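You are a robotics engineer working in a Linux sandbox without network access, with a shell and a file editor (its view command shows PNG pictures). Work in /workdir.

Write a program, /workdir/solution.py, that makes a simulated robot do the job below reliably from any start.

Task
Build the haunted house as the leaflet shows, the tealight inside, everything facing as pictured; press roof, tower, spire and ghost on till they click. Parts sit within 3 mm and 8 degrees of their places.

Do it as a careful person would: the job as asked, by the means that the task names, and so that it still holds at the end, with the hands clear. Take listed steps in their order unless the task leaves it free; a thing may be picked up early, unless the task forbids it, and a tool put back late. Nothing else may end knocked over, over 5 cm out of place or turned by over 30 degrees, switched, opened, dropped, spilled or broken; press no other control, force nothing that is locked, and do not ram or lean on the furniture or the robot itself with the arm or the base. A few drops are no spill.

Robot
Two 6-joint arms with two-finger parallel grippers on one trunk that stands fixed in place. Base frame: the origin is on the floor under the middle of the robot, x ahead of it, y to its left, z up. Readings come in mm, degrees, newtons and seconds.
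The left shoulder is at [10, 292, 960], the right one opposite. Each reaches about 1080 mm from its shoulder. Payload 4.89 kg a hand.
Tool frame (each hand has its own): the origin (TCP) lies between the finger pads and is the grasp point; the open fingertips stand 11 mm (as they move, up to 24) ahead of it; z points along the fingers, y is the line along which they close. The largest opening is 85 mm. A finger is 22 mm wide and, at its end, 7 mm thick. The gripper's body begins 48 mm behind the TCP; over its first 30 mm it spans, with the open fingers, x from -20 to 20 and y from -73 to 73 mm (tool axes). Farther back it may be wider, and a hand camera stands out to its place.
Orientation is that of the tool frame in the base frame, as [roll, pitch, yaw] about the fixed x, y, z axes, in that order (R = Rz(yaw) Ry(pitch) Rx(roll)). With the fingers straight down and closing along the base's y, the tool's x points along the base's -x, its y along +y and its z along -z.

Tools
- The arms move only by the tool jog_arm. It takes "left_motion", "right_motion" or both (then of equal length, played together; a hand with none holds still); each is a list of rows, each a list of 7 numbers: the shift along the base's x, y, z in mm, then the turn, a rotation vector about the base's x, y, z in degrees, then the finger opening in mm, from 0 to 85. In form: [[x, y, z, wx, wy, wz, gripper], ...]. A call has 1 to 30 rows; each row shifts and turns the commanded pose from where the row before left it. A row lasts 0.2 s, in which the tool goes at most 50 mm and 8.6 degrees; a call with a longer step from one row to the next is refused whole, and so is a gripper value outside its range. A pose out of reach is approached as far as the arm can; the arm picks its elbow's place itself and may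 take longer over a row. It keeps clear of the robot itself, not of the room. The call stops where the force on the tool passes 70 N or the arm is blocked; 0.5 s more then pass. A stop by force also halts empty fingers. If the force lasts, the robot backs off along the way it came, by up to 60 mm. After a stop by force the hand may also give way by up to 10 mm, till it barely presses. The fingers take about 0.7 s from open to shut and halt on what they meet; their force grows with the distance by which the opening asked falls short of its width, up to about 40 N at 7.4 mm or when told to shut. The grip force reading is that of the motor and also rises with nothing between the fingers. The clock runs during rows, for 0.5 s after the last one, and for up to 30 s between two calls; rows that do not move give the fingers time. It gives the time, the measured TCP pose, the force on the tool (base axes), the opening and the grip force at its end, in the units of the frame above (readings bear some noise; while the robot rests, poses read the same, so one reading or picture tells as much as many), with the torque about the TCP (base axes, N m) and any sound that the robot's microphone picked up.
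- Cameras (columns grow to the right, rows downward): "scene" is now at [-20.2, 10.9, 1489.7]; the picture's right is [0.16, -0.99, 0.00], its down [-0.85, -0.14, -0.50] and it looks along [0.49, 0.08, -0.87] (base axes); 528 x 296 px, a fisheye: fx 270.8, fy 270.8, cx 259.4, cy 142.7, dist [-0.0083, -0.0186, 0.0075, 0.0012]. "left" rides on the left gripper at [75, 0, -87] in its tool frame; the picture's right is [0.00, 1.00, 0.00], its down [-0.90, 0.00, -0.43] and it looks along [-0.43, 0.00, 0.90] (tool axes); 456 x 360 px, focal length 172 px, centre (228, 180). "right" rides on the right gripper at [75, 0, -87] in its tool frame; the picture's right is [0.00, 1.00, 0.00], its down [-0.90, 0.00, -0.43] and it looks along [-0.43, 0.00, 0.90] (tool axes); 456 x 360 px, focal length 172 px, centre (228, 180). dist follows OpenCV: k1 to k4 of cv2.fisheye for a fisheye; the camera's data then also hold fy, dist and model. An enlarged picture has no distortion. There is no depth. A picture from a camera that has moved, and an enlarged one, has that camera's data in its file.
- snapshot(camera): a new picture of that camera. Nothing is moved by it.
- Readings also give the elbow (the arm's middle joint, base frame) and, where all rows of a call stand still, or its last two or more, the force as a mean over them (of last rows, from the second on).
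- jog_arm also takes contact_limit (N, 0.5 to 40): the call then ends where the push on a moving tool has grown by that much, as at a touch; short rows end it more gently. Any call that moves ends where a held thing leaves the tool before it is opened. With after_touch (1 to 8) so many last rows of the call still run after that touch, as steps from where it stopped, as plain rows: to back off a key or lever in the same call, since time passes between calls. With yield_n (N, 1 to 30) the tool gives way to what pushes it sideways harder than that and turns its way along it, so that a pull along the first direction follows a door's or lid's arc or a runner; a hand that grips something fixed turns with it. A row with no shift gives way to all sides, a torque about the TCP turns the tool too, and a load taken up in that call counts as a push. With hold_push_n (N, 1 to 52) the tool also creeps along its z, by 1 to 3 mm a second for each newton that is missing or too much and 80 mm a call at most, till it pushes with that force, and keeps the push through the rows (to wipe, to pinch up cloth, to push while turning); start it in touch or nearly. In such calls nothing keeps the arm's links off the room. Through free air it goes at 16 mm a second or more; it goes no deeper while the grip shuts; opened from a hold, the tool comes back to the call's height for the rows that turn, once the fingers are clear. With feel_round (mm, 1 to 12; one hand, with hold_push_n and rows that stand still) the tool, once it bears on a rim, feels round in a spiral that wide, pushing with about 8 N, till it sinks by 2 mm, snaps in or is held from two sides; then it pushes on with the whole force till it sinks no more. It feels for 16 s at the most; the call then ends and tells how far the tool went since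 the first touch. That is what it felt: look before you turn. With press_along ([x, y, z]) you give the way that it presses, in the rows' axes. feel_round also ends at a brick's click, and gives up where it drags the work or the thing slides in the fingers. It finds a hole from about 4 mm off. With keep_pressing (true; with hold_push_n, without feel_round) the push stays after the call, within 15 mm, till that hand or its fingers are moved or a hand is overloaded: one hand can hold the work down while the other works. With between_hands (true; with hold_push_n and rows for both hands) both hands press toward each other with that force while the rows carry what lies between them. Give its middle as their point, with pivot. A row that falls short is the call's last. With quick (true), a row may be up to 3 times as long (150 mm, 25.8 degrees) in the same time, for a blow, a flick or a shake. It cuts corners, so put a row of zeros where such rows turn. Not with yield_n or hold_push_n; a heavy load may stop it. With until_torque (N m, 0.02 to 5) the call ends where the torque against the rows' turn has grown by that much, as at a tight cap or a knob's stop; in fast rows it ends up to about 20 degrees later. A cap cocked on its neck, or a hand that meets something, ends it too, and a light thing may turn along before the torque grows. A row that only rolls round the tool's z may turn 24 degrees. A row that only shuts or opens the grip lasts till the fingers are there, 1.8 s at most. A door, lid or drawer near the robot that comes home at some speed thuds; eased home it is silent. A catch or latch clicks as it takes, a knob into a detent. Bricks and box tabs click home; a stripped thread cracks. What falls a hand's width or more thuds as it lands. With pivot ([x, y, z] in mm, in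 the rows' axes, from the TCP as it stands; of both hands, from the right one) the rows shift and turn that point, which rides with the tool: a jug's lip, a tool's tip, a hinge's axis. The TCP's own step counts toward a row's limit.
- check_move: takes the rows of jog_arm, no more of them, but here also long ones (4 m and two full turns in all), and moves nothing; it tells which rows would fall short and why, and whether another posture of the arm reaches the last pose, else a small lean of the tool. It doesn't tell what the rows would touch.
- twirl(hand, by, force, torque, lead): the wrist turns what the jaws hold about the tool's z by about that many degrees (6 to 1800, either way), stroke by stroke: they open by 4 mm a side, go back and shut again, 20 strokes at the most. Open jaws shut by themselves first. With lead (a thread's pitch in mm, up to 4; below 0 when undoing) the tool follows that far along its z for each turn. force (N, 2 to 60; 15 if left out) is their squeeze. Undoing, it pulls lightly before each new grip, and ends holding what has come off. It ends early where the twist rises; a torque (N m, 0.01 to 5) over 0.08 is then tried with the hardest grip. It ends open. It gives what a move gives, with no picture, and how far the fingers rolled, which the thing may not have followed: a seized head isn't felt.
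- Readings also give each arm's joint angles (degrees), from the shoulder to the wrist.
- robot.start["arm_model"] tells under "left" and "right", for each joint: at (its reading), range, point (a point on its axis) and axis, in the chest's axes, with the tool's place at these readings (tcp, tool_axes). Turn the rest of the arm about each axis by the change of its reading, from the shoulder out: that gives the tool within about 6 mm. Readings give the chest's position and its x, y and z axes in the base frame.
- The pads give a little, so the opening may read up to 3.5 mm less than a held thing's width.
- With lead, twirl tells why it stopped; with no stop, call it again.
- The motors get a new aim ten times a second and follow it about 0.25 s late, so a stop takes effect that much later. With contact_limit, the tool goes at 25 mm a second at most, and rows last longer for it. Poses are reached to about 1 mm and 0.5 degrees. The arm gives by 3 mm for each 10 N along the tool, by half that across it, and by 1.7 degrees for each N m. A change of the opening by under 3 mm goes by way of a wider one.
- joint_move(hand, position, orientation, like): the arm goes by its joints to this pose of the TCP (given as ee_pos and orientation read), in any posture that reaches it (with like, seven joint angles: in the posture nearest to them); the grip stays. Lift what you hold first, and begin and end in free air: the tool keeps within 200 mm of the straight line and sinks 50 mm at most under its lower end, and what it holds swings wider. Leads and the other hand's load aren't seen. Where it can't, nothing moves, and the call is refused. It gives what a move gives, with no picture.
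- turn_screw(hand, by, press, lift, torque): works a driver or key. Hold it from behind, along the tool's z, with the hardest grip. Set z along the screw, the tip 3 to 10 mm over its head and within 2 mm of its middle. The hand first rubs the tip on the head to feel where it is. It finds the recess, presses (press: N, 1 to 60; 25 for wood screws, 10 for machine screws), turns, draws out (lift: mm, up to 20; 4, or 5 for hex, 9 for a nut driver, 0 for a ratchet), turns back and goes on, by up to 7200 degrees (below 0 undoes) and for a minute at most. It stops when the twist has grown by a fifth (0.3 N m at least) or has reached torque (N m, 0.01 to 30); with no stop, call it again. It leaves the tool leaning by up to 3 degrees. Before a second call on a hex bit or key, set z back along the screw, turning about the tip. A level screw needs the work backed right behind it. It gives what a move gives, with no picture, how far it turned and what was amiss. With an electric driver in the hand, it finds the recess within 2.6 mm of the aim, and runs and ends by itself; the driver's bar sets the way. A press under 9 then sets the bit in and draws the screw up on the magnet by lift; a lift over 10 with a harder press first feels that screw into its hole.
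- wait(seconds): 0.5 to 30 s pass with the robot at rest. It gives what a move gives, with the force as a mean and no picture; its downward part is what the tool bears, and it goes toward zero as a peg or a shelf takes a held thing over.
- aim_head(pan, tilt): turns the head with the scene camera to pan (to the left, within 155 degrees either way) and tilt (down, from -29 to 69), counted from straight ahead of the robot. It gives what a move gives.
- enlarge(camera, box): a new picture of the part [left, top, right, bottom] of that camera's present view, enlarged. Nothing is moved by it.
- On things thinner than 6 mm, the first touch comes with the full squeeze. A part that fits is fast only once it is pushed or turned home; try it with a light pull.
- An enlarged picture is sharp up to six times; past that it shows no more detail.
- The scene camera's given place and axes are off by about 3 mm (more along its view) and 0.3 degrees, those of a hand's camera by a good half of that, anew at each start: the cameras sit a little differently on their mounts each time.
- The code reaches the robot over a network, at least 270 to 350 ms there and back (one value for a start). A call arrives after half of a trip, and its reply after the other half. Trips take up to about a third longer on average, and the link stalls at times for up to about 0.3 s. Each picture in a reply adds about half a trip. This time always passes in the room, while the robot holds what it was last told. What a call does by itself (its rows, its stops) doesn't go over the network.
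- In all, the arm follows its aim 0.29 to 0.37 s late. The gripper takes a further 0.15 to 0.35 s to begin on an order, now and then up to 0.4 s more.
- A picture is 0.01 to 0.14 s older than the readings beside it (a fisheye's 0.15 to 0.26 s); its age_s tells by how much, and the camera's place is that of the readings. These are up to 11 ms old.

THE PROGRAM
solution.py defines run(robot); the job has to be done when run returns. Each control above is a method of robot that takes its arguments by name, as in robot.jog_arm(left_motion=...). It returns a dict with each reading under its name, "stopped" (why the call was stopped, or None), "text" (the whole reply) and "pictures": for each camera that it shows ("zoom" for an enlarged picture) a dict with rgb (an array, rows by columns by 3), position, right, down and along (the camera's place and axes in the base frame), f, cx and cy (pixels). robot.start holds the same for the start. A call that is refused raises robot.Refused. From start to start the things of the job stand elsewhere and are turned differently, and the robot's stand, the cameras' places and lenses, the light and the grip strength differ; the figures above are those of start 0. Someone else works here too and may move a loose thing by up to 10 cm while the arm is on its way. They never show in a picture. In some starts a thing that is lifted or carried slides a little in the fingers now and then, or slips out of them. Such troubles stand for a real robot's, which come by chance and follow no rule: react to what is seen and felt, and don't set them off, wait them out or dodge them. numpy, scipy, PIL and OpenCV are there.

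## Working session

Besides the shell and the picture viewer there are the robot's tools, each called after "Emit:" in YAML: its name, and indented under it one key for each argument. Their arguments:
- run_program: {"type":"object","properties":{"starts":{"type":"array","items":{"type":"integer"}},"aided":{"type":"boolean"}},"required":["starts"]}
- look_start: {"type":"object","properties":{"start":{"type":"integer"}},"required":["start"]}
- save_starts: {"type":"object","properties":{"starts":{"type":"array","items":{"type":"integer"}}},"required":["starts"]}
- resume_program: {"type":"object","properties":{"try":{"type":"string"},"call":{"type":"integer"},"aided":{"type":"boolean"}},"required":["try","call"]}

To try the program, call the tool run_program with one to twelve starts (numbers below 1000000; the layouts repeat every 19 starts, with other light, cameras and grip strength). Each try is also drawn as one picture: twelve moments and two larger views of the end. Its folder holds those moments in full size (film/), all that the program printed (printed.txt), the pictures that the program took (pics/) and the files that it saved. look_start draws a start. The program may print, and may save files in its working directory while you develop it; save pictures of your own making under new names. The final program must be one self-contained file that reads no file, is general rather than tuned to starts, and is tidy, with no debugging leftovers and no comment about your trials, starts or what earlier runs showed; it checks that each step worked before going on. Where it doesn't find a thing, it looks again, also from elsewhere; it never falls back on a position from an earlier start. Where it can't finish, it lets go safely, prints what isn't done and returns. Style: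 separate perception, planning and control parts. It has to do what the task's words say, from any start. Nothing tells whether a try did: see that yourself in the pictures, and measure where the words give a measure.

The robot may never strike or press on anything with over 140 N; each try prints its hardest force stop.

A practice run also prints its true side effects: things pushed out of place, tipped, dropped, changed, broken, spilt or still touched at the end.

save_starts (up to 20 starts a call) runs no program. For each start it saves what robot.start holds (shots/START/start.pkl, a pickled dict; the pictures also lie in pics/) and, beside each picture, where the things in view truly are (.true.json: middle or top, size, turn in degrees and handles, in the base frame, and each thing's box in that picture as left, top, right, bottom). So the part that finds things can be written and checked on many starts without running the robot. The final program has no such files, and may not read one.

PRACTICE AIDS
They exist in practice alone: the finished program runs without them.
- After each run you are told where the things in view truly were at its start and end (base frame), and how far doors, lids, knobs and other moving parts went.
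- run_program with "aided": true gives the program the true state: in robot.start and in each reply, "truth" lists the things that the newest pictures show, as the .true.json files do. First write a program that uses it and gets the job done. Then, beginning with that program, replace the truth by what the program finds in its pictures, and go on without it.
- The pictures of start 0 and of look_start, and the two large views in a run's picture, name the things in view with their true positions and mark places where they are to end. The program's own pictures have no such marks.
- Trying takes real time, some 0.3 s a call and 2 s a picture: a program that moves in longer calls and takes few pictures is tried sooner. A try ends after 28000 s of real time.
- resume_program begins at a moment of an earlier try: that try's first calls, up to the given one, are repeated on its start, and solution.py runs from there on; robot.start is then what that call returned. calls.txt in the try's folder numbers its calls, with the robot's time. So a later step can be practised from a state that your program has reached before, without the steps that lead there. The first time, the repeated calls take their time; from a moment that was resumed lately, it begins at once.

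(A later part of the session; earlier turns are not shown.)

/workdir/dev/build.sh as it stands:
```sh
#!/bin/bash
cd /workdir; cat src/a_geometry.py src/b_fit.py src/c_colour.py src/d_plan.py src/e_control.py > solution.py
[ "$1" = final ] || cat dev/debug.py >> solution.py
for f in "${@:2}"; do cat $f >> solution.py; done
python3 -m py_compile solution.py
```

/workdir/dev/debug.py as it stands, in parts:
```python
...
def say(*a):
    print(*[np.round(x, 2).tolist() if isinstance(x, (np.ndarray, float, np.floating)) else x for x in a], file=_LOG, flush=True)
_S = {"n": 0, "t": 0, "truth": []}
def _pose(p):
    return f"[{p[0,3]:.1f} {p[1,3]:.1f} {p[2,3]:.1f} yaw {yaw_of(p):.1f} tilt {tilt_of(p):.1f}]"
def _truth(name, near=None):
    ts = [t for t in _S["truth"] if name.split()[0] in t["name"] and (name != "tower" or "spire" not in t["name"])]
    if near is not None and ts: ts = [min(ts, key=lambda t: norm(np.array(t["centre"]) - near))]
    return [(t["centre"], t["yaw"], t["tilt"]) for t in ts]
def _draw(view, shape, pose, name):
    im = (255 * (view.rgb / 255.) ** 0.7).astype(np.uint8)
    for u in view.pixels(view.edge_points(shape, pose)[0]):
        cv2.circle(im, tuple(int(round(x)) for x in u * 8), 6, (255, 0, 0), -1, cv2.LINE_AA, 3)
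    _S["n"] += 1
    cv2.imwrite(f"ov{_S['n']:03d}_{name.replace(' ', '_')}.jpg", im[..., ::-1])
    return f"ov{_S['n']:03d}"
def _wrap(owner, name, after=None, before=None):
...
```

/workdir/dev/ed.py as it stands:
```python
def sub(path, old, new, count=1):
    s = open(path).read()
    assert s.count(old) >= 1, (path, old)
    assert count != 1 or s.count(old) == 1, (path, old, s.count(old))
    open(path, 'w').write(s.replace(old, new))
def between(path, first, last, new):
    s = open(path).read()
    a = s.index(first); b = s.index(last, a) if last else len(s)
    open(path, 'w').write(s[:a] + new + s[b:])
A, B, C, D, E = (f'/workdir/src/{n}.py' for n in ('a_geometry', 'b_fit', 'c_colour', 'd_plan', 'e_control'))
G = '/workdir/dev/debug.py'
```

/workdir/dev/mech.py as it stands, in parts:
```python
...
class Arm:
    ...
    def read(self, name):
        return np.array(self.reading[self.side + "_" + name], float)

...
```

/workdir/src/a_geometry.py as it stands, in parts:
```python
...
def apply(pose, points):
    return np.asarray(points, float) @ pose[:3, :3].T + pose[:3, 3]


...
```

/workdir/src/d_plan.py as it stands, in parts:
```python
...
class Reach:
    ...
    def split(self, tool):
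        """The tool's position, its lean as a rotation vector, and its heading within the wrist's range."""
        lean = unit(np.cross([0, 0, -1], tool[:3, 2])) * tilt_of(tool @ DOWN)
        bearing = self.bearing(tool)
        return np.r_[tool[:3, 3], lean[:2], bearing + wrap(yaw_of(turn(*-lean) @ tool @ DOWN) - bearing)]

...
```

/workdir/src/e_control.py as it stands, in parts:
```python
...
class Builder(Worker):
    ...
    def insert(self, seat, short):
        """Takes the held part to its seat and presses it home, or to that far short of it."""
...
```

```bash
cd /workdir && cat src/e_control.py
```

```text
# ======================================================================================
# Control
# ======================================================================================


class Setback(Exception):
    """A step went otherwise than planned; the table has to be looked over before going on."""


class Arm:
    """Moves one tool to absolute poses, keeping track of the pose that the robot was told."""

    def __init__(self, robot, side):
        self.robot, self.side, self.reading = robot, side, robot.start
        self.reach = Reach(robot.start, side)
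        self.aim, self.opening = self.pose, OPEN
        self.clicked, self.knocks = False, 0

    @property
    def pose(self):
        pose = frame(*self.reading[self.side + "_ee_pos"])
        pose[:3, :3] = Rotation.from_euler("xyz", self.reading[self.side + "_orientation"], degrees=True).as_matrix()
        return pose

    @property
    def width(self):
        return float(self.reading[self.side + "_gripper_width"])

    def jog(self, steps, **options):
        """Plays the steps with the present opening; tells whether they ended at a touch that was asked for."""
        rows = [[*map(float, step), float(self.opening)] for step in steps]
        self.reading = self.robot.jog_arm(**{self.side + "_motion": rows}, **options)
        text, stopped = self.reading["text"], self.reading["stopped"]
        self.clicked |= bool(re.search("heard:.*(snap|click)", text))
        if stopped and "left the tool" not in stopped:
            if "as much as was asked" in stopped or "feel_round" in options:
                return True
            self.knocks += 1
        if stopped or "out of reach" in text:
            self.aim = self.pose
            raise Setback(stopped or "a pose was out of reach")
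        return False

    def move(self, goal, speed=40.0, via=(), **options):
        """Goes to the goal, gently at both ends, with at most speed mm in a row."""
        waypoints = [self.aim, *via, goal]
        marks = np.cumsum([0] + [self.reach.length(a, b, speed, 7.0) for a, b in zip(waypoints, waypoints[1:])])
        count = max(1, int(np.ceil(1.3 * marks[-1])) + (marks[-1] > 0.5))
        middles = np.arange(count) + 0.5
        way = np.cumsum(np.minimum(1, np.minimum(middles, count - middles) / max(1, 0.22 * count)))
        columns = [np.interp(way / way[-1] * marks[-1], marks, column)
                   for column in zip(*map(self.reach.split, waypoints))]
        poses = [self.aim] + [tool_pose(*values) for values in zip(*columns)] + [goal]
        steps = [np.r_[b[:3, 3] - a[:3, 3], untwist(b @ inv(a))[3:]] for a, b in zip(poses, poses[1:])]
        self.aim = goal
        return any(self.jog(steps[i:i + 30], **options) for i in range(0, len(steps), 30))

    def glide(self, goal, speed, via=()):
        """A move that ends in free air, where any error that the relative steps have added up to can be taken out."""
        self.move(goal, speed, via)
        if self.reach.length(self.aim, self.pose, 3.5, 1.5) > 1:
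            self.aim, = self.reach.between(self.aim, self.pose, [0.5])

    def feel(self, rise, force, speed=4.0):
        """Goes straight up or down till the push has grown by force; tells whether it has."""
        touched = self.move(raised(self.aim, rise), speed, contact_limit=force)
        if touched:
            self.aim = raised(self.aim, self.pose[2, 3] - self.aim[2, 3])
        return touched

    def lower(self, goal):
        """Goes over the goal and straight down to it; tells whether something has stopped it on the way."""
        self.move(raised(goal, self.aim[2, 3] - goal[2, 3]))
        return self.feel(goal[2, 3] - self.aim[2, 3], 5, 5)

    def feel_round(self, force):
        """Searches in a small spiral for the hole that the held part bears on the rim of."""
        self.jog(np.zeros((4, 6)), hold_push_n=force, feel_round=4, press_along=[0, 0, -1])
        self.aim = self.pose

    def grip(self, opening):
        self.opening = opening
        self.jog(np.zeros((1, 6)))

    def align(self, goal, point, within=0.35):
        """Nudges the tool till a point that rides with it is over its goal, in spite of the joints' friction."""
        local = apply(inv(goal), point)
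        for gain in (0.4, 0.6, 0.6, 0.6, 0.6, 0.6):
            miss, turned = point - apply(self.pose, local), untwist(goal @ inv(self.pose))[3:]
            if norm(miss[:2]) < within and abs(miss[2]) < 1.0 and norm(turned) < 0.6:
                break
            aim = turn(*gain * turned) @ self.aim
            aim[:3, 3] = self.aim[:3, 3] + gain * (goal[:3, 3] - self.pose[:3, 3])
            self.move(aim)


class Worker:
    """Moves the right hand about the table and finds the things on it with the hand's camera."""

    def __init__(self, robot):
        self.robot, self.arm = robot, Arm(robot, "right")
        self.scene = Scene(Bench(self.arm.reach.shoulder[:2] + (630, 10)))
        self.planner = Planner(self.arm.reach, self.scene)
        self.correction = np.eye(4)     # from the camera's given pose to its true one
        self.shifts = itertools.cycle([(0, 0), (25, 40), (-25, -30), (25, -30), (-25, 40)])
        self.held = None

    def travel(self, goal, descend=True):
        """Goes up, across and, unless told not to, down to the goal."""
        arm = self.arm
        if self.held is None and arm.opening != OPEN:
            arm.grip(OPEN)
        route = self.planner.route(arm.aim, goal, arm.width if self.held else OPEN, self.held)
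        if route is None:
            raise Setback("there is no clear way")
        for *via, waypoint in (route[:1], route[1:], [goal])[:3 if descend else 2]:
            if via or arm.reach.length(arm.aim, waypoint, 0.5, 0.2) > 1:
                arm.glide(waypoint, 25 if self.held else 40, via)

    def picture(self, box, occluders=()):
        reply = self.robot.enlarge(camera="right", box=[int(round(value)) for value in box])
        fingers = Thing("fingers", self.arm.pose, finger_shape(self.arm.width))
        return View(reply["pictures"]["zoom"], self.correction, [*occluders, fingers])

    def look(self, points, occluders, margin):
        """An enlarged view of the points and of margin mm around them."""
        camera = self.robot.start["pictures"]["right"]
        size = np.array(camera["rgb"].shape[1::-1])
        local = apply(inv(self.arm.pose @ CAMERA_MOUNT), points)
        pixels = [camera["cx"], camera["cy"]] + camera["f"] * local[:, :2] / np.maximum(local[:, 2:], 20)
        span = np.ptp(pixels, axis=0) + 2 * margin * camera["f"] / max(local[:, 2].mean(), 20)
        half = np.clip((span / size).max(), 1 / 6, 1) * size / 2
        middle = np.clip((pixels.min(0) + pixels.max(0)) / 2, half, size - half)
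        return self.picture(np.r_[middle - half, middle + half], occluders)

    def wide_view(self):
        return self.picture([0, 0, *self.robot.start["pictures"]["right"]["rgb"].shape[1::-1]])

    def look_at(self, thing, margin=12):
        return self.look(thing.vertices, self.scene.things(thing), margin)

    def views_of(self, point, size, distance, slant, count, target=None):
        """Views of what lies within size of the point, each from another side."""
        rays = []
        for _ in range(count):
            tool = self.planner.viewpoint(self.arm.aim, point, distance, slant, rays, target=target)
            if tool is not None:
                self.travel(tool)
                view = self.look(point[None], self.scene.things(target), size)
                rays.append(unit(point - view.eye))
                yield view

    def overview(self, offsets, heading=0, zoom=2):
        """Views from above, of points at these offsets from the mat's middle."""
        bench, views = self.scene.bench, []
        width, height = self.robot.start["pictures"]["right"]["rgb"].shape[1::-1]
        for offset in offsets:
            point = np.r_[bench.middle + offset, bench.height]
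            tool = self.planner.viewpoint(self.arm.aim, point, 430, 0, gaze=0, headings=[heading])
            if tool is not None:
                self.travel(tool)
                views.append(self.picture([width / 2 * (1 - 1 / zoom), 0, width / 2 * (1 + 1 / zoom), height / zoom]))
        return views

    def survey(self, round_number):
        """Views of the whole work area, each time from other places, so that the arm's shadow falls elsewhere too."""
        shift = np.array(next(self.shifts))
        if round_number % 2 == 0:
            return self.overview(shift + [(-100, 130), (-100, -120), (115, -120), (115, 130)])
        return self.overview(shift + [(-40, 240), (40, 20), (-40, -180), (150, -100), (150, 150)], -90)

    def evidences(self, views, without=None, detail=1.2):
        return [Evidence(view, self.scene.bench, self.scene.things(without), detail) for view in views]

    def explore(self):
        """Finds the mat, the base, the rack and the loose parts, and calibrates the camera."""
        scene, bench = self.scene, self.scene.bench
        offsets = (0, 60), (-170, 160), (150, 160), (0, 340)
        if not any(bench.find_mat(self.overview([offset], zoom=1)) for offset in offsets):
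            raise Setback("the mat is not in sight")
        for round_number in range(3):
            views = self.survey(round_number)
            scene.base, scene.rack, scene.loose, bench.clutter = None, None, [], []
            bench.find_mat(views)
            bench.find_leaflet(views)
            match, base = find_standing(self.evidences(views), Thing("base", np.eye(4)), bench.height)
            scene.base = base if match > 0.35 else None
            if scene.base and (rack := find_rack(self.evidences(views), bench.height)):
                break
        else:
            raise Setback("the base or the rack is not in sight")
        scene.rack, *scene.loose = rack
        scene.lost = [Thing(name, np.eye(4)) for name in ("roof", "spire", "tower", "tealight", "ghost")]
        bench.find_clutter(views, scene.things())
        for thing in list(scene.lost):
            match, found = find_standing(self.evidences(views), thing, bench.height)
            if match > 0.4 and scene.allows(found):
                scene.settle(thing, found.pose)
        bench.find_clutter(views, scene.things())
        self.calibrate()
        self.seek_lost(views)

    def calibrate(self):
        """Measures the base, the table's height and how the camera sits on its mount."""
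        scene = self.scene
        views = list(self.views_of(apply(scene.base.pose, [0, 0, 25]), 105, 250, 22, 5, scene.base))
        if len(views) < 3:
            raise Setback("the base cannot be seen from enough sides")
        pose, _ = measure_resting(views[0], scene.base)
        pose, share = fit(views, scene.base.shape, pose, (3, 3, 3, 0, 0, 3), camera_spread=(3, 3, 3, 0.3, 0.3, 0.3),
                          reaches=(3, 3, 2, 2, 1.5, 1, 1, 0.7, 0.5))
        if share < 0.7 or min(fit([view], scene.base.shape, pose, (0,) * 6, reaches=[1])[1] for view in views) < 0.55:
            raise Setback("the views of the base disagree")
        self.correction = inv(views[0].given) @ views[0].pose
        for thing in scene.things():
            thing.pose = raised(thing.pose, pose[2, 3] - scene.bench.height)
        scene.base.pose, scene.bench.height = pose, pose[2, 3]

    def review(self):
        """Looks the table over again and finds what has moved."""
        scene = self.scene
        for round_number in range(3):
            views = self.survey(round_number)
            self.find_house(views)
            for thing in list(scene.loose):
                in_rack = scene.rack.shape.distance(apply(inv(scene.rack.pose), thing.pose[None, :3, 3]))[0] < 0
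                if not in_rack and max(e.match(thing) for e in self.evidences(views, thing)) < 0.1:
                    scene.lose(thing)
            self.seek_lost(views)
            if not scene.lost:
                return

    def find_house(self, views):
        """Follows the base, with what is built on it, if it has been moved."""
        scene = self.scene
        house = merged("base", scene.house(), scene.base.pose)
        evidences = [Evidence(view, scene.bench, [scene.rack]) for view in views]
        match, found = find_standing(evidences, house, scene.bench.height)
        if match > max(evidence.match(house) for evidence in evidences) + 0.15:
            scene.place_house(found.pose)

    def seek_lost(self, views):
        """Takes a close look wherever the views show the colour of a lost part, first near its last place."""
        scene = self.scene
        for thing in list(scene.lost):
            evidences, visited = self.evidences(views), []
            spots = [(strength / (1 + norm(point - thing.middle) / 250), point) for evidence in evidences
                     for strength, point in evidence.spots(thing, scene.bench.height + 15)]
            for _, point in sorted(spots, key=lambda spot: -spot[0]):
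                if thing in scene.lost and len(visited) < 3 and all(norm(point - other) > 45 for other in visited):
                    visited.append(point)
                    self.examine(thing, point)

    def examine(self, thing, point):
        """Looks for the part near the point from three sides, and notes how it stands or lies."""
        views = list(self.views_of(point, thing.radius + 45, 260, 24, 3))
        if (pose := locate(views, thing, point, self.scene)) is not None:
            self.scene.settle(thing, pose)

    def measure(self, thing, view, off):
        """Corrects the pose of a resting part; one that isn't there is lost."""
        pose, share = measure_resting(view, thing, off)
        if share < 0.45:
            self.scene.lose(thing)
            raise Setback(f"the {thing.name} is not where it was")
        thing.pose = pose

    def find_face(self, ghost):
        """Looks at the ghost from one side after another; tells whether its face has shown."""
        votes = np.zeros(7)
        for view in self.views_of(ghost.middle, 35, 170, 38, 6, ghost):
            before = ghost.pose
            self.measure(ghost, view, 8)
            lobes = round(yaw_of(inv(before) @ ghost.pose) / (360 / 7))
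            votes = np.roll(votes, -lobes) + face_votes(self.evidences([view], ghost, 5.0)[0], ghost)
            if votes.max() > max(12, 2 * np.sort(votes)[-2]):
                ghost.pose = ghost.pose @ frame(yaw=votes.argmax() * 360 / 7)
                return True
        return False


class Builder(Worker):
    """Picks the parts up and fits them, checking each step."""

    def __init__(self, robot):
        super().__init__(robot)
        self.grasp = None       # the grasp last made or tried
        self.sighting = None    # the held part's pose in the camera's frame
        self.last = None        # the part last worked on
        self.explored = False
        self.trouble = None     # the last setback

    def approach(self, thing, seat):
        """Plans from a close view of the part, and brings the open hand over it."""
        if plan := self.planner.plan(thing, seat):
            self.travel(self.planner.hover(thing, plan.grasp))
        for view in [self.look_at(thing, 20)] if plan else self.views_of(thing.middle, thing.radius + 15, 200, 20, 1):
            self.measure(thing, view, 8)
        plan = self.planner.plan(thing, seat)
        if plan is None:
            self.scene.lose(thing)
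            raise Setback(f"the {thing.name} cannot be gripped where it lies")
        self.travel(self.planner.hover(thing, plan.grasp))
        return plan

    def take_hold(self, thing, grasp):
        """Goes down round the part, looks once more, and shuts the fingers."""
        arm, self.grasp = self.arm, grasp
        arm.opening, arm.clicked = grasp.opening, False
        blocked, expected = arm.lower(raised(grasp.tool, 2)), thing.middle
        if not blocked:
            self.measure(thing, self.look_at(thing), 3)
        if blocked or norm(thing.middle - expected) > 2.5:
            self.scene.lose(thing)
            raise Setback(f"the {thing.name} is not between the fingers")
        tool = frame(*(thing.middle - expected)) @ grasp.tool
        arm.move(tool)
        arm.align(tool, apply(tool, [0, 0, fingertip(grasp.width)]), 0.8)
        arm.grip(0)
        arm.jog(np.zeros((2, 6)))
        if not self.gripping():
            self.scene.lose(thing)
            raise Setback(f"the fingers missed the {thing.name}")
        view = self.look_at(thing)
        pose, share = fit([view], thing.shape, thing.pose, (1, 1, 0, 0, 0, 1.5), frame(*thing.middle))
        thing.pose = pose if share > 0.5 else thing.pose
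        self.held, self.sighting = thing, inv(view.pose) @ thing.pose

    def gripping(self):
        return 0.6 * self.grasp.width < self.arm.width < self.grasp.width + 5

    def held_pose(self):
        return self.arm.pose @ CAMERA_MOUNT @ self.correction @ self.sighting

    def measure_hold(self):
        """Looks how the part sits in the fingers now; gives its pose in the tool's frame."""
        arm, thing = self.arm, self.held
        if not self.gripping():
            raise Setback(f"the {thing.name} has slipped out")
        thing.pose = self.held_pose()
        view = self.look_at(thing, 14)
        thing.pose = view.pose @ self.sighting
        thing.pose, _ = measure_held(view, thing, arm.pose @ frame(z=fingertip(arm.width) - 6))
        self.sighting = inv(view.pose) @ thing.pose
        return inv(arm.pose) @ thing.pose

    def measure_base(self):
        """Corrects the base's pose; tells whether it was where it had been."""
        base = self.scene.base
        for off in (4, 8):
            pose, share = measure_resting(self.look_at(base, 8), base, off)
            if share > 0.55:
                self.scene.place_house(pose)
                return off == 4
            self.find_house([self.wide_view()])
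        raise Setback("the base is not where it was")

    def carry(self, goal, height):
        """Takes the held part to a place at least that high over a goal."""
        arm = self.arm
        arm.move(raised(arm.aim, 6), 4)
        self.held.pose = self.held_pose()
        self.travel(raised(goal, height) @ inv(self.held.pose) @ arm.pose, descend=False)
        self.held.pose = self.held_pose()

    def release(self):
        """Opens the fingers and draws the hand up out of the way."""
        arm = self.arm
        arm.grip(self.grasp.opening)
        arm.jog(np.zeros((1, 6)))
        self.held = None
        self.withdraw()

    def withdraw(self):
        arm = self.arm
        for rise in range(70, 200, 20):
            if self.planner.clearance(raised(arm.pose, rise), OPEN, self.scene.obstacles()) > 6:
                break
        else:
            rise = 70
        arm.glide(raised(arm.aim, rise), 12)
        arm.grip(OPEN)

    def set_down(self, goal):
        """Puts the held part on the mat."""
        arm, thing = self.arm, self.held
        self.carry(goal, 20)
        if not arm.lower(raised(goal, 6) @ inv(self.measure_hold())):
            arm.feel(-14, 3, 1.5)
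        thing.pose = goal
        self.release()
        if tilt_of(goal) > 5:
            self.scene.lose(thing)
            self.examine(thing, thing.middle)

    def line_up(self, seat, short):
        """Brings the held part just over its seat, going by fresh views of both."""
        arm, scene, thing = self.arm, self.scene, self.held
        entry, spare = thing.kind.entry, 4
        for _ in range(7):
            beside, above, turned = thing.offset(scene.base.pose @ seat)
            if beside > 8 or turned > 8 or above < entry + 6:
                self.carry(scene.base.pose @ seat, entry + spare + 14)
            hold = self.measure_hold()
            if not self.measure_base():
                continue
            goal = scene.base.pose @ seat
            tool = goal @ inv(hold)
            if self.planner.clearance(raised(tool, short), self.grasp.opening, scene.obstacles(thing)) < 0.2:
                raise Setback(f"the hand has no room to fit the {thing.name} as it holds it")
            close = thing.offset(goal)[1] < entry + spare + 31
            if arm.lower(raised(tool, entry + spare + (0 if close else 14))):
                spare += 10         # the part hangs lower in the fingers than it seemed to
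                arm.glide(raised(arm.aim, 20), 6)
            elif close:
                return arm.align(raised(tool, entry + spare), apply(goal, [0, 0, entry + spare]))
            thing.pose = self.held_pose()
        raise Setback(f"the {thing.name} cannot be brought over its seat")

    def press_home(self, goal, short=0.0, search=False):
        """Pushes the held part down into its seat, or to that far short of it; tells whether it is in."""
        arm, thing = self.arm, self.held

        def gap():
            thing.pose = self.held_pose()
            return thing.offset(goal)[1] - short

        arm.feel(-gap() - (0 if short else 5), 5, 3)
        if search and not arm.clicked and gap() > 0 and not thing.has_entered(goal):
            arm.feel_round(10)
        for force in (14, 28) if thing.kind.clicks else (8,):
            if not arm.clicked and (gap() > 1 or thing.kind.clicks) and thing.has_entered(goal):
                arm.feel(-max(gap(), 0) - (0 if short else 12), force, 1.5)
        if arm.clicked and gap() > 1:       # the hand gives way after a touch, and may have raised the house
            arm.move(raised(arm.aim, -gap()), 2)
        if thing.kind.clicks and not arm.clicked:
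            self.measure_hold()
        return arm.clicked or gap() < 1.5 or not thing.kind.clicks and thing.has_entered(goal)

    def insert(self, seat, short):
        """Takes the held part to its seat and presses it home, or to that far short of it."""
        arm, scene, thing = self.arm, self.scene, self.held
        for attempt in range(5):
            self.line_up(seat, short)
            goal = scene.base.pose @ seat
            if self.press_home(goal, short, search=attempt > 0 or thing.kind.clicks):
                return
            arm.glide(raised(arm.aim, thing.kind.entry + 18 - thing.offset(goal)[1]), 6)
            thing.pose = self.held_pose()
        raise Setback(f"the {thing.name} does not go into its seat")

    def check_seats(self, parts):
        """Looks whether the parts sit in their seats, if need be from other sides; one that doesn't is lost."""
        self.measure_base()
        overall = self.look(np.concatenate([part.vertices for part in parts]), [], 12)
        for part in parts:
            overall.occluders[:-1] = self.scene.things(part)
            others = self.views_of(part.middle, part.radius + 10, 200, 30, 2, part)
            if not any(is_there(view, part) for view in itertools.chain([overall], others)):
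                self.scene.lose(part)
                raise Setback(f"the {part.name} is not in its seat")

    def fit_part(self):
        """One attempt at the leaflet's next step; tells whether its part is fitted."""
        scene = self.scene
        step = scene.open_steps()[0]
        name, seat = LEAFLET[step]
        goal = scene.base.pose @ seat
        parts = [part for part in scene.loose if part.name == name]
        if not parts:
            raise Setback(f"no {name} is in sight")
        thing = min(parts, key=lambda part: (not part.has_entered(goal), part is not self.last, -part.middle[0]))
        self.last, entered = thing, thing.has_entered(goal)
        if thing.kind.clicks or not thing.sits(goal):
            facing_known = name != "ghost" or entered or tilt_of(thing.pose) < 5 and self.find_face(thing)
            plan = self.approach(thing, seat if facing_known else None)
            self.take_hold(thing, plan.grasp)
            if entered:
                self.press_home(goal)
            elif plan.final:
                short = round(plan.goal[2, 3] - goal[2, 3])
                self.insert(inv(scene.base.pose) @ raised(plan.goal, -short), short)
            else:
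                self.set_down(plan.goal)
                return False
            self.release()
        scene.seat(thing, step)
        self.check_seats([thing] if thing.kind.clicks else list(scene.seated.values()))
        return True

    def let_go(self):
        """Frees the hand safely: a part still in it goes onto the mat, unless it has clicked into the house."""
        arm, thing = self.arm, self.held
        if thing and self.gripping() and not arm.clicked:
            hold = self.measure_hold()
            plan = self.planner.to_mat(thing, self.grasp._replace(tool=thing.pose @ inv(hold)), lambda goal: True)
            if plan and self.planner.route(arm.aim, raised(plan.goal, 20) @ inv(hold), arm.width, thing):
                return self.set_down(plan.goal)
            arm.feel(self.scene.bench.height - thing.vertices[:, 2].min(), 4)
        if thing:
            self.scene.lose(thing)
        if arm.opening != OPEN:
            self.release()

    def persist(self, action, attempts):
        """Repeats the action till it tells of success, putting things in order after each setback."""
        troubled = False
        for _ in range(attempts):
            try:
                if troubled:
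                    self.let_go()
                    if self.explored:
                        self.review()
                troubled = False
                if action():
                    return True
            except (Setback, self.robot.Refused) as setback:
                troubled, self.trouble = True, str(setback)
                if self.arm.knocks > 2:     # there is something in the room that the planner doesn't know of
                    break
        return False

    def build(self):
        """Follows the leaflet; gives the names of the parts that are not fitted."""
        self.explored = self.persist(lambda: self.explore() or True, 3)
        for _ in range(2 * len(LEAFLET) if self.explored else 0):
            if not self.scene.open_steps() or not self.persist(self.fit_part, 14):
                break
        self.persist(self.stand_clear, 2)
        return [LEAFLET[step][0] for step in self.scene.open_steps()]

    def stand_clear(self):
        self.let_go()
        self.travel(tool_pose(520, self.scene.bench.middle[1] + 40, self.scene.bench.height + 340))
        return True


def run(robot):
    Arm(robot, "left").move(tool_pose(450, 400, 1080))
    builder = Builder(robot)
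    if missing := builder.build():
        print(f"Not fitted: {', '.join(missing)}. Last setback: {builder.trouble}.")
    else:
        print("The haunted house is built.")
```

```bash
cd /workdir && export OMP_NUM_THREADS=1 OPENBLAS_NUM_THREADS=1 && python3 - <<'EOF'
exec(open('/workdir/dev/ed.py').read())
s=open(G).read().split("\n")
s=[l for l in s if not l.startswith('_wrap(_G, "find_lying"') and not l.startswith('_wrap(_G, "measure_anywhere"')]
i=[k for k,l in enumerate(s) if l.startswith('_wrap(_G, "face_votes"')][0]
s.insert(i,'''_wrap(_G, "locate", lambda r, v, t, p, s: say("  locate", t.name, f"{_S['dt']:.1f}s", r is not None and (_pose(r), apply(r, t.centre).round(1).tolist(), [_draw(x, t.shape, r, "lying") for x in v]), _truth(t.name, p)))''')
open(G,'w').write("\n".join(s))
EOF
awk 'length>120' src/*.py; dev/build.sh dev; cat dev/t4.py; cd dev; (time python3 t4.py 0 1 2 3 4 5 6 7 8 9 > /tmp/t4a.txt) 2>&1 | grep real & python3 t4.py 10 11 12 13 14 15 16 17 18 > /tmp/t4b.txt; wait; head -30 /tmp/t4a.txt; grep -c . /tmp/t4a.txt /tmp/t4b.txt
```

```text
from lab import *
import time
globals().update({k:v for k,v in source('a_geometry.py','b_fit.py','c_colour.py','d_plan.py').items() if k!='__name__'})
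def scene_of(s):
    T=truth(s); w=[t for t in T if t['name']=='door wall'][0]['centre']
    sc=Scene(Bench((w[0]+33,w[1]-164))); sc.bench.leaflet=sc.bench.leaflet@frame(20)
    P=frame(*w[:2],743,-90); sc.rack=Thing('rack',P,RACK); sc.loose=[Thing(n,P@p) for n,p in RACK_WALLS]
    for t in T:
        n=NAMES.get(t['name'])
        if n and 'wall' not in n:
            th=Thing(n,frame(*t['centre'][:2],740,t['yaw']))
            if n=='base': sc.base=th
            else: sc.loose.append(th)
    sc.bench.clutter=[Thing('clutter',frame(*w[:2],740),box_shape((35,175),(110,260),(0,78))),Thing('clutter',frame(*w[:2],740),box_shape((-72,-36),(143,190),(0,42)))]
    R=Reach(pickle.load(open(f'/workdir/shots/{s}/start.pkl','rb')),'right')
    return sc,Planner(R,sc)
if __name__=='__main__':
  for s in map(int,sys.argv[1:]):
    sc,pl=scene_of(s); o=f'{s}:'; t0=time.time()
    for name,seat in LEAFLET:
        th=max((t for t in sc.loose if t.name==name),key=lambda t:t.middle[0])
        for k in range(3):
            t1=time.time(); p=pl.to_seat(th,seat); fin=bool(p); p=p or pl.to_mat(th)
            if not p: o+=f' {name} FAIL'; break
            ob=sc.obstacles(th); T2=p.goal@inv(th.pose)@p.grasp.tool
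            c1=pl.clearance(p.grasp.tool,p.grasp.opening,ob); c2=pl.clearance(T2,p.grasp.opening,ob)
            th2=th.pose; th.pose=raised(th.pose,6); rt=pl.route(raised(p.grasp.tool,6),raised(T2,th.kind.entry+18 if fin else 20),p.grasp.width,th)
            lean=tilt_of(p.grasp.tool@DOWN)
            if lean>1 or not fin or min(c1,c2)<5 or not rt or len(rt)>2 or time.time()-t1>4: o+=f' {name}{"" if fin else "*"}(lean {lean:.0f} c {c1:.0f}/{c2:.0f} o{p.grasp.opening-p.grasp.width:.0f} {len(rt) if rt else "NOROUTE"} {time.time()-t1:.0f}s)'
            th.pose=p.goal
            if fin: break
        sc.seat(th,sc.open_steps()[0])
    print(o,round(time.time()-t0),flush=True)
real	1m12.540s
0: 3
1: roof(lean 20 c 14/30 o17 2 0s) ghost(lean 0 c 3/7 o17 2 5s) 7
2: tealight(lean 10 c 20/4 o17 2 5s) window wall(lean 10 c 14/11 o17 2 0s) roof(lean 10 c 8/32 o17 3 0s) tower(lean 10 c 11/13 o17 2 0s) ghost*(lean 30 c 15/40 o17 2 7s) ghost(lean 0 c 35/4 o17 2 3s) 17
3: roof(lean 10 c 32/32 o17 2 0s) spire(lean 0 c 6/15 o17 3 1s) 3
4: roof(lean 0 c 5/34 o17 3 0s) spire(lean 10 c 8/15 o17 3 2s) ghost(lean 0 c 4/4 o17 2 4s) 6
5: ghost(lean 20 c 2/2 o9 3 4s) 6
6: tealight(lean 10 c 2/2 o9 3 3s) window wall(lean 10 c 17/6 o17 2 1s) roof(lean 10 c 15/32 o17 2 0s) spire(lean 0 c 8/15 o17 3 1s) ghost(lean 0 c 40/4 o17 2 1s) 6
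7: tealight(lean 0 c 7/6 o17 3 1s) window wall(lean 10 c 17/6 o17 2 1s) spire(lean 20 c 11/15 o17 3 1s) ghost*(lean 30 c 11/22 o17 3 8s) 13
8: roof(lean 10 c 29/32 o17 2 0s) ghost(lean 0 c 40/4 o17 2 1s) 2
9: tealight(lean 10 c 2/3 o17 3 6s) roof(lean 20 c 14/30 o17 2 0s) ghost(lean 0 c 33/4 o17 2 2s) 8
/tmp/t4a.txt:10
/tmp/t4b.txt:9
```

```bash
cd /workdir && export OMP_NUM_THREADS=1 OPENBLAS_NUM_THREADS=1; cat /tmp/t4b.txt; cd dev; sed -i 's/ o{p.grasp.opening-p.grasp.width:.0f}/ w{p.grasp.width:.0f} o{p.grasp.opening-p.grasp.width:.0f}/' t4.py; python3 t4.py 2 7 $(grep '\*' /tmp/t4b.txt | cut -d: -f1)
```

```text
10: roof(lean 10 c 22/32 o17 2 0s) tower(lean 20 c 18/11 o17 2 0s) 3
11: roof(lean 0 c 11/34 o17 3 0s) 3
12: tower(lean 10 c 13/13 o17 2 0s) ghost*(lean 30 c 11/20 o17 3 8s) 11
13: window wall(lean 10 c 17/6 o17 2 1s) roof(lean 10 c 7/32 o17 3 0s) tower(lean 0 c 6/14 o17 3 0s) 4
14: roof(lean 20 c 29/30 o17 2 0s) tower(lean 10 c 10/13 o17 3 0s) spire(lean 10 c 11/15 o17 3 1s) ghost(lean 0 c 40/4 o17 2 1s) 4
15: roof(lean 10 c 16/32 o17 2 0s) tower*(lean 30 c 6/40 o17 3 1s) 5
16: roof(lean 0 c 8/35 o17 3 0s) spire(lean 0 c 12/15 o17 3 1s) ghost(lean 0 c 40/4 o17 2 1s) 4
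17: roof(lean 10 c 5/32 o17 3 0s) 2
18: roof(lean 20 c 6/30 o17 3 1s) tower(lean 10 c 30/13 o17 2 0s) ghost(lean 0 c 23/4 o17 2 1s) 3
2: tealight(lean 10 c 20/4 w38 o17 2 5s) window wall(lean 10 c 14/11 w5 o17 2 0s) roof(lean 10 c 8/32 w44 o17 3 0s) tower(lean 10 c 11/13 w34 o17 2 0s) ghost*(lean 30 c 15/40 w25 o17 2 7s) ghost(lean 0 c 35/4 w25 o17 2 3s) 16
7: tealight(lean 0 c 7/6 w38 o17 3 1s) window wall(lean 10 c 17/6 w5 o17 2 1s) spire(lean 20 c 11/15 w48 o17 3 1s) ghost*(lean 30 c 11/22 w25 o17 3 8s) 13
12: tower(lean 10 c 13/13 w34 o17 2 0s) ghost*(lean 30 c 11/20 w25 o17 3 8s) 10
15: roof(lean 10 c 16/32 w44 o17 2 0s) tower*(lean 30 c 6/40 w34 o17 3 1s) 5
```

Emit:
run_program:
  starts: [50,53,57,58,59,60]

```text
start 50: the program ran to its end; ended at 691 s after 355 calls; force stops 0; side effects: none; picture: runs/029_start50/film.png
truly, at the start (base frame, mm): house base middle [683.0, -296.0, 780.0], turned 100.0 degrees; door wall middle [689.0, -138.0, 778.0], turned -90.0 degrees; window wall middle [734.0, -138.0, 778.0], turned -90.0 degrees; window wall middle [779.0, -138.0, 778.0], turned -90.0 degrees; window wall middle [824.0, -138.0, 778.0], turned -90.0 degrees; battery tealight middle [747.0, -437.0, 757.0], turned 69.0 degrees; house roof middle [883.0, -232.0, 768.0], turned 91.0 degrees; house tower middle [676.0, -510.0, 762.0], turned 118.0 degrees; tower spire middle [844.0, -375.0, 770.0], turned 120.0 degrees; yard ghost middle [686.0, -580.0, 761.0], turned -105.0 degrees; grinning pumpkin middle [636.0, 22.0, 755.0], turned -76.0 degrees; top hat middle [631.0, 107.0, 753.0], turned -90.0 degrees; toy candle middle [738.0, 52.0, 770.0], turned -90.0 degrees; picket fence middle [781.0, 14.0, 766.0], turned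 -90.0 degrees; picket fence middle [781.0, 90.0, 766.0], turned -90.0 degrees; raven middle [610.0, 184.0, 757.0], turned -102.0 degrees
truly, at the end (base frame, mm): house base middle [682.0, -299.0, 780.0], turned 98.0 degrees; door wall middle [708.0, -320.0, 785.0], turned 98.0 degrees; window wall middle [679.0, -356.0, 785.0], turned -172.0 degrees; window wall middle [642.0, -329.0, 785.0], turned 98.0 degrees; window wall middle [670.0, -291.0, 785.0], turned -172.0 degrees; battery tealight middle [675.0, -324.0, 767.0], turned 76.0 degrees; house roof middle [675.0, -324.0, 842.0], turned 98.0 degrees; house tower middle [675.0, -324.0, 885.0], turned -172.0 degrees; tower spire middle [675.0, -324.0, 931.0], turned 128.0 degrees; yard ghost middle [705.0, -243.0, 771.0], turned 98.0 degrees; raven middle [610.0, 184.0, 757.0], turned -102.0 degrees
The haunted house is built.

start 53: the program ran to its end; ended at 988 s after 480 calls; force stops 0; side effects: none; picture: runs/029_start53/film.png
truly, at the start (base frame, mm): house base middle [687.0, -264.0, 780.0], turned 70.0 degrees; door wall middle [639.0, -88.0, 778.0], turned -90.0 degrees; window wall middle [684.0, -88.0, 778.0], turned -90.0 degrees; window wall middle [729.0, -88.0, 778.0], turned -90.0 degrees; window wall middle [774.0, -88.0, 778.0], turned -90.0 degrees; battery tealight middle [738.0, -7.0, 757.0], turned 64.0 degrees; house roof middle [773.0, -443.0, 768.0], turned -174.0 degrees; house tower middle [560.0, -539.0, 762.0], turned 28.0 degrees; tower spire middle [522.0, -132.0, 770.0], turned 33.0 degrees; yard ghost middle [810.0, -273.0, 761.0], turned 117.0 degrees; grinning pumpkin middle [586.0, 72.0, 755.0], turned -76.0 degrees; top hat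 middle [581.0, 157.0, 753.0], turned -90.0 degrees; toy candle middle [688.0, 102.0, 770.0], turned -90.0 degrees; raven middle [560.0, 234.0, 757.0], turned -102.0 degrees; picket fence middle [731.0, 64.0, 766.0], turned -90.0 degrees; picket fence middle [731.0, 140.0, 766.0], turned -90.0 degrees
truly, at the end (base frame, mm): house base middle [685.0, -265.0, 780.0], turned 71.0 degrees; door wall middle [699.0, -295.0, 785.0], turned -109.0 degrees; window wall middle [656.0, -315.0, 785.0], turned 161.0 degrees; window wall middle [636.0, -273.0, 785.0], turned -109.0 degrees; battery tealight middle [668.0, -284.0, 767.0], turned -29.0 degrees; house roof middle [668.0, -284.0, 842.0], turned -109.0 degrees; house tower middle [668.0, -284.0, 885.0], turned 70.0 degrees; tower spire middle [668.0, -284.0, 931.0], turned -2.0 degrees; yard ghost middle [731.0, -226.0, 771.0], turned 71.0 degrees; raven middle [560.0, 234.0, 757.0], turned -102.0 degrees; graveyard plinth middle [701.0, 307.0, 771.0], turned -90.0 degrees; top hat middle [581.0, 157.0, 753.0], turned -90.0 degrees; grinning pumpkin middle [586.0, 72.0, 755.0], turned -76.0 degrees
The haunted house is built.

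start 57: the program ran to its end; ended at 798 s after 378 calls; force stops 0; side effects: none; picture: runs/029_start57/film.png
truly, at the start (base frame, mm): house base middle [837.0, -216.0, 780.0], turned -1.0 degrees; door wall middle [689.0, -88.0, 778.0], turned -90.0 degrees; window wall middle [734.0, -88.0, 778.0], turned -90.0 degrees; window wall middle [779.0, -88.0, 778.0], turned -90.0 degrees; window wall middle [824.0, -88.0, 778.0], turned -90.0 degrees; battery tealight middle [588.0, -78.0, 757.0], turned 43.0 degrees; house roof middle [654.0, -205.0, 768.0], turned 57.0 degrees; house tower middle [677.0, -343.0, 762.0], turned -53.0 degrees; tower spire middle [611.0, -398.0, 770.0], turned 178.0 degrees; yard ghost middle [547.0, -154.0, 761.0], turned -19.0 degrees; grinning pumpkin middle [636.0, 72.0, 755.0], turned -76.0 degrees; top hat middle [631.0, 157.0, 753.0], turned -90.0 degrees; raven middle [610.0, 234.0, 757.0], turned -102.0 degrees; toy candle middle [738.0, 102.0, 770.0], turned -90.0 degrees; picket fence middle [781.0, 64.0, 766.0], turned -90.0 degrees; picket fence middle [781.0, 140.0, 766.0], turned -90.0 degrees
truly, at the end (base frame, mm): house base middle [838.0, -216.0, 780.0], turned -1.0 degrees; door wall middle [814.0, -239.0, 785.0], turned 179.0 degrees; window wall middle [781.0, -205.0, 785.0], turned -91.0 degrees; window wall middle [815.0, -173.0, 785.0], turned 179.0 degrees; window wall middle [847.0, -206.0, 785.0], turned -91.0 degrees; battery tealight middle [815.0, -206.0, 767.0], turned 43.0 degrees; house roof middle [814.0, -206.0, 842.0], turned 88.0 degrees; house tower middle [814.0, -206.0, 885.0], turned -91.0 degrees; tower spire middle [814.0, -206.0, 931.0], turned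 176.0 degrees; yard ghost middle [889.0, -248.0, 771.0], turned -1.0 degrees; raven middle [610.0, 234.0, 757.0], turned -102.0 degrees; top hat middle [631.0, 157.0, 753.0], turned -90.0 degrees
The haunted house is built.

start 58: the program ran to its end; ended at 612 s after 319 calls; force stops 0; side effects: none; picture: runs/029_start58/film.png
truly, at the start (base frame, mm): house base middle [688.0, -236.0, 780.0], turned -102.0 degrees; door wall middle [689.0, -88.0, 778.0], turned -90.0 degrees; window wall middle [734.0, -88.0, 778.0], turned -90.0 degrees; window wall middle [779.0, -88.0, 778.0], turned -90.0 degrees; window wall middle [824.0, -88.0, 778.0], turned -90.0 degrees; battery tealight middle [589.0, -365.0, 757.0], turned 7.0 degrees; house roof middle [599.0, -485.0, 768.0], turned 34.0 degrees; house tower middle [807.0, -374.0, 762.0], turned 96.0 degrees; tower spire middle [542.0, -288.0, 770.0], turned -62.0 degrees; yard ghost middle [815.0, -163.0, 761.0], turned -174.0 degrees; grinning pumpkin middle [636.0, 72.0, 755.0], turned -76.0 degrees; top hat middle [631.0, 157.0, 753.0], turned -90.0 degrees; raven middle [610.0, 234.0, 757.0], turned -102.0 degrees; toy candle middle [738.0, 102.0, 770.0], turned -90.0 degrees; picket fence middle [781.0, 64.0, 766.0], turned -90.0 degrees; picket fence middle [781.0, 140.0, 766.0], turned -90.0 degrees
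truly, at the end (base frame, mm): house base middle [683.0, -236.0, 780.0], turned -103.0 degrees; door wall middle [666.0, -207.0, 785.0], turned -103.0 degrees; window wall middle [706.0, -183.0, 785.0], turned 167.0 degrees; window wall middle [730.0, -223.0, 785.0], turned -103.0 degrees; window wall middle [690.0, -247.0, 785.0], turned 167.0 degrees; battery tealight middle [698.0, -215.0, 767.0], turned -7.0 degrees; house roof middle [698.0, -215.0, 842.0], turned 76.0 degrees; house tower middle [698.0, -215.0, 885.0], turned 76.0 degrees; tower spire middle [698.0, -215.0, 931.0], turned -91.0 degrees; yard ghost middle [641.0, -279.0, 771.0], turned -105.0 degrees; raven middle [610.0, 234.0, 757.0], turned -102.0 degrees; top hat middle [631.0, 157.0, 753.0], turned -90.0 degrees
The haunted house is built.

start 59: the program ran to its end; ended at 806 s after 384 calls; force stops 0; side effects: none; picture: runs/029_start59/film.png
truly, at the start (base frame, mm): house base middle [770.0, -286.0, 780.0], turned -4.0 degrees; door wall middle [739.0, -138.0, 778.0], turned -90.0 degrees; window wall middle [784.0, -138.0, 778.0], turned -90.0 degrees; window wall middle [829.0, -138.0, 778.0], turned -90.0 degrees; window wall middle [874.0, -138.0, 778.0], turned -90.0 degrees; battery tealight middle [952.0, -186.0, 757.0], turned 146.0 degrees; house roof middle [755.0, -513.0, 768.0], turned 20.0 degrees; house tower middle [956.0, -387.0, 762.0], turned -54.0 degrees; tower spire middle [621.0, -138.0, 770.0], turned -177.0 degrees; yard ghost middle [912.0, -576.0, 761.0], turned 109.0 degrees; top hat middle [681.0, 107.0, 753.0], turned -90.0 degrees; grinning pumpkin middle [686.0, 22.0, 755.0], turned -76.0 degrees; toy candle middle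 [788.0, 52.0, 770.0], turned -90.0 degrees; raven middle [660.0, 184.0, 757.0], turned -102.0 degrees; picket fence middle [831.0, 90.0, 766.0], turned -90.0 degrees; picket fence middle [831.0, 14.0, 766.0], turned -90.0 degrees
truly, at the end (base frame, mm): house base middle [770.0, -287.0, 780.0], turned -4.0 degrees; door wall middle [744.0, -309.0, 785.0], turned 176.0 degrees; window wall middle [713.0, -273.0, 785.0], turned -94.0 degrees; window wall middle [749.0, -243.0, 785.0], turned 176.0 degrees; window wall middle [780.0, -278.0, 785.0], turned -94.0 degrees; house roof middle [746.0, -276.0, 842.0], turned 86.0 degrees; house tower middle [746.0, -276.0, 885.0], turned -94.0 degrees; tower spire middle [746.0, -276.0, 931.0], turned 179.0 degrees; yard ghost middle [819.0, -322.0, 771.0], turned -3.0 degrees; raven middle [660.0, 184.0, 757.0], turned -102.0 degrees
The haunted house is built.

start 60: the program ran to its end; ended at 619 s after 309 calls; force stops 0; side effects: none; picture: runs/029_start60/film.png
truly, at the start (base frame, mm): house base middle [561.0, -253.0, 780.0], turned 61.0 degrees; door wall middle [539.0, -88.0, 778.0], turned -90.0 degrees; window wall middle [584.0, -88.0, 778.0], turned -90.0 degrees; window wall middle [629.0, -88.0, 778.0], turned -90.0 degrees; window wall middle [674.0, -88.0, 778.0], turned -90.0 degrees; battery tealight middle [536.0, 3.0, 757.0], turned 10.0 degrees; house roof middle [684.0, -426.0, 768.0], turned 83.0 degrees; house tower middle [464.0, -42.0, 762.0], turned 96.0 degrees; tower spire middle [541.0, -430.0, 770.0], turned 133.0 degrees; yard ghost middle [729.0, -148.0, 761.0], turned -53.0 degrees; toy candle middle [588.0, 102.0, 770.0], turned -90.0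 degrees; picket fence middle [631.0, 64.0, 766.0], turned -90.0 degrees; grave cross middle [686.0, 64.0, 779.0], turned -90.0 degrees; grinning pumpkin middle [486.0, 72.0, 755.0], turned -76.0 degrees; picket fence middle [631.0, 140.0, 766.0], turned -90.0 degrees; gravestone middle [686.0, 140.0, 776.0], turned -90.0 degrees
truly, at the end (base frame, mm): house base middle [562.0, -255.0, 780.0], turned 60.0 degrees; door wall middle [570.0, -288.0, 785.0], turned -120.0 degrees; window wall middle [525.0, -300.0, 785.0], turned 150.0 degrees; window wall middle [513.0, -255.0, 785.0], turned -120.0 degrees; window wall middle [558.0, -243.0, 785.0], turned 150.0 degrees; battery tealight middle [542.0, -272.0, 767.0], turned -65.0 degrees; house roof middle [541.0, -271.0, 842.0], turned -30.0 degrees; house tower middle [541.0, -271.0, 885.0], turned 60.0 degrees; tower spire middle [541.0, -271.0, 931.0], turned -152.0 degrees; yard ghost middle [614.0, -226.0, 771.0], turned 59.0 degrees; raven middle [460.0, 234.0, 757.0], turned -102.0 degrees; graveyard plinth middle [601.0, 307.0, 771.0], turned -90.0 degrees; arm bone middle [665.0, 455.0, 768.0], turned 180.0 degrees; arm bone middle [665.0, 493.0, 768.0], turned 180.0 degrees; leg bone middle [664.0, 531.0, 767.0], turned -180.0 degrees; top hat middle [481.0, 157.0, 753.0], turned -90.0 degrees
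The haunted house is built.
```

```bash
cd /workdir; for s in 50 53 57 58 59 60; do echo "--- $s"; grep -E "SETBACK|locate|examined|plan mat" runs/029_start$s/log.txt | cut -c1-220; done
```

```text
--- 50
  plan mat ghost 5.4s ('tool', array([ 687., -567.,  774.,  -20.,   -2.,   94.]), 25, 42, 'to', array([ 836., -449.,  774.,   -2.,   20.,    4.]), 'tilt', 0, 'z', 740)
  plan mat ghost 5.3s ('tool', array([ 686., -567.,  774.,  -20.,   -2.,   94.]), 25, 42, 'to', array([ 836., -449.,  774.,   -2.,   20.,    4.]), 'tilt', 0, 'z', 740)
--- 53
!!! SETBACK 395.9 the roof is not where it was
  locate roof 4.4s ('[783.4 -531.9 740.2 yaw 11.8 tilt 0.0]', [783.4, -531.9, 768.2], ['ov056', 'ov057', 'ov058']) []
  examined roof [790.03, -533.12, 755.22] [783.4 -531.9 740.2 yaw 11.8 tilt 0.0]
  plan mat roof 1.0s ('tool', array([ 783., -529.,  801.,  -29.,   -6.,  -78.]), 44, 61, 'to', array([ 528., -397.,  801.,   -9.,  -29.,  -18.]), 'tilt', 0, 'z', 740)
  plan mat roof 0.9s ('tool', array([ 782., -528.,  801.,  -29.,   -6.,  -78.]), 44, 61, 'to', array([ 528., -397.,  801.,   -9.,  -28.,  -18.]), 'tilt', 0, 'z', 740)
  plan mat tower 0.6s ('tool', array([ 560., -535.,  774.,  -26.,  -15.,  -61.]), 34, 51, 'to', array([ 525., -395.,  774.,  -15.,  -26.,  -31.]), 'tilt', 0, 'z', 740)
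  plan mat tower 0.6s ('tool', array([ 557., -534.,  774.,  -26.,  -14.,  -62.]), 34, 51, 'to', array([ 524., -398.,  774.,   -1.,  -30.,   -2.]), 'tilt', 0, 'z', 740)
!!! SETBACK 702.5 stopped in row 9 (right hand): the held thing left the tool; the commanded pose is now the measured one
  locate spire 4.5s ('[573.4 -134.3 764.8 yaw 65.2 tilt 113.0]', [600.7, -145.3, 752.2], ['ov085', 'ov086', 'ov087']) []
  examined spire [587.31, -141.84, 755.22] [573.4 -134.3 764.8 yaw 65.2 tilt 113.0]
  plan mat spire 2.5s ('tool', array([ 590., -141.,  775.,   17.,   42.,  -22.]), 47.5, 64.5, 'to', array([ 506., -192.,  773.,    5.,  -33.,    8.]), 'tilt', 35, 'z', 754)
  plan mat spire 2.3s ('tool', array([ 590., -141.,  775.,   17.,   42.,  -22.]), 47.5, 64.5, 'to', array([ 506., -192.,  773.,    5.,  -33.,    8.]), 'tilt', 35, 'z', 754)
  locate spire 5.3s ('[508.5 -190.5 740.2 yaw -0.0 tilt 0.0]', [508.5, -190.5, 772.2], ['ov094', 'ov095', 'ov096']) []
  examined spire [530.2, -188.0, 780.07] [508.5 -190.5 740.2 yaw -0.0 tilt 0.0]
--- 57
!!! SETBACK 92.0 stopped in row 8 (right hand): the held thing left the tool; the commanded pose is now the measured one
  locate tealight 2.6s ('[591.0 -72.1 740.0 yaw -0.0 tilt 0.0]', [591.0, -72.1, 757.0], ['ov008', 'ov009', 'ov010']) []
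  examined tealight [593.55, -72.22, 755.04] [591.0 -72.1 740.0 yaw -0.0 tilt 0.0]
!!! SETBACK 361.6 stopped in row 7 (right hand): the held thing left the tool; the commanded pose is now the measured one
  locate window wall 4.9s ('[734.5 -88.1 742.7 yaw -90.3 tilt 0.0]', [734.5, -88.1, 777.7], ['ov042', 'ov043', 'ov044']) []
  examined window wall [751.16, -81.81, 755.04] [734.5 -88.1 742.7 yaw -90.3 tilt 0.0]
--- 58
--- 59
  plan mat ghost 4.5s ('tool', array([ 908., -569.,  772.,  -26.,  -14.,  -62.]), 25, 42, 'to', array([ 906., -446.,  772.,   -1.,  -30.,   -2.]), 'tilt', 0, 'z', 740)
  plan mat ghost 4.5s ('tool', array([ 908., -571.,  772.,  -26.,  -14.,  -61.]), 25, 42, 'to', array([ 906., -446.,  772.,   -1.,  -30.,   -1.]), 'tilt', 0, 'z', 740)
--- 60
```

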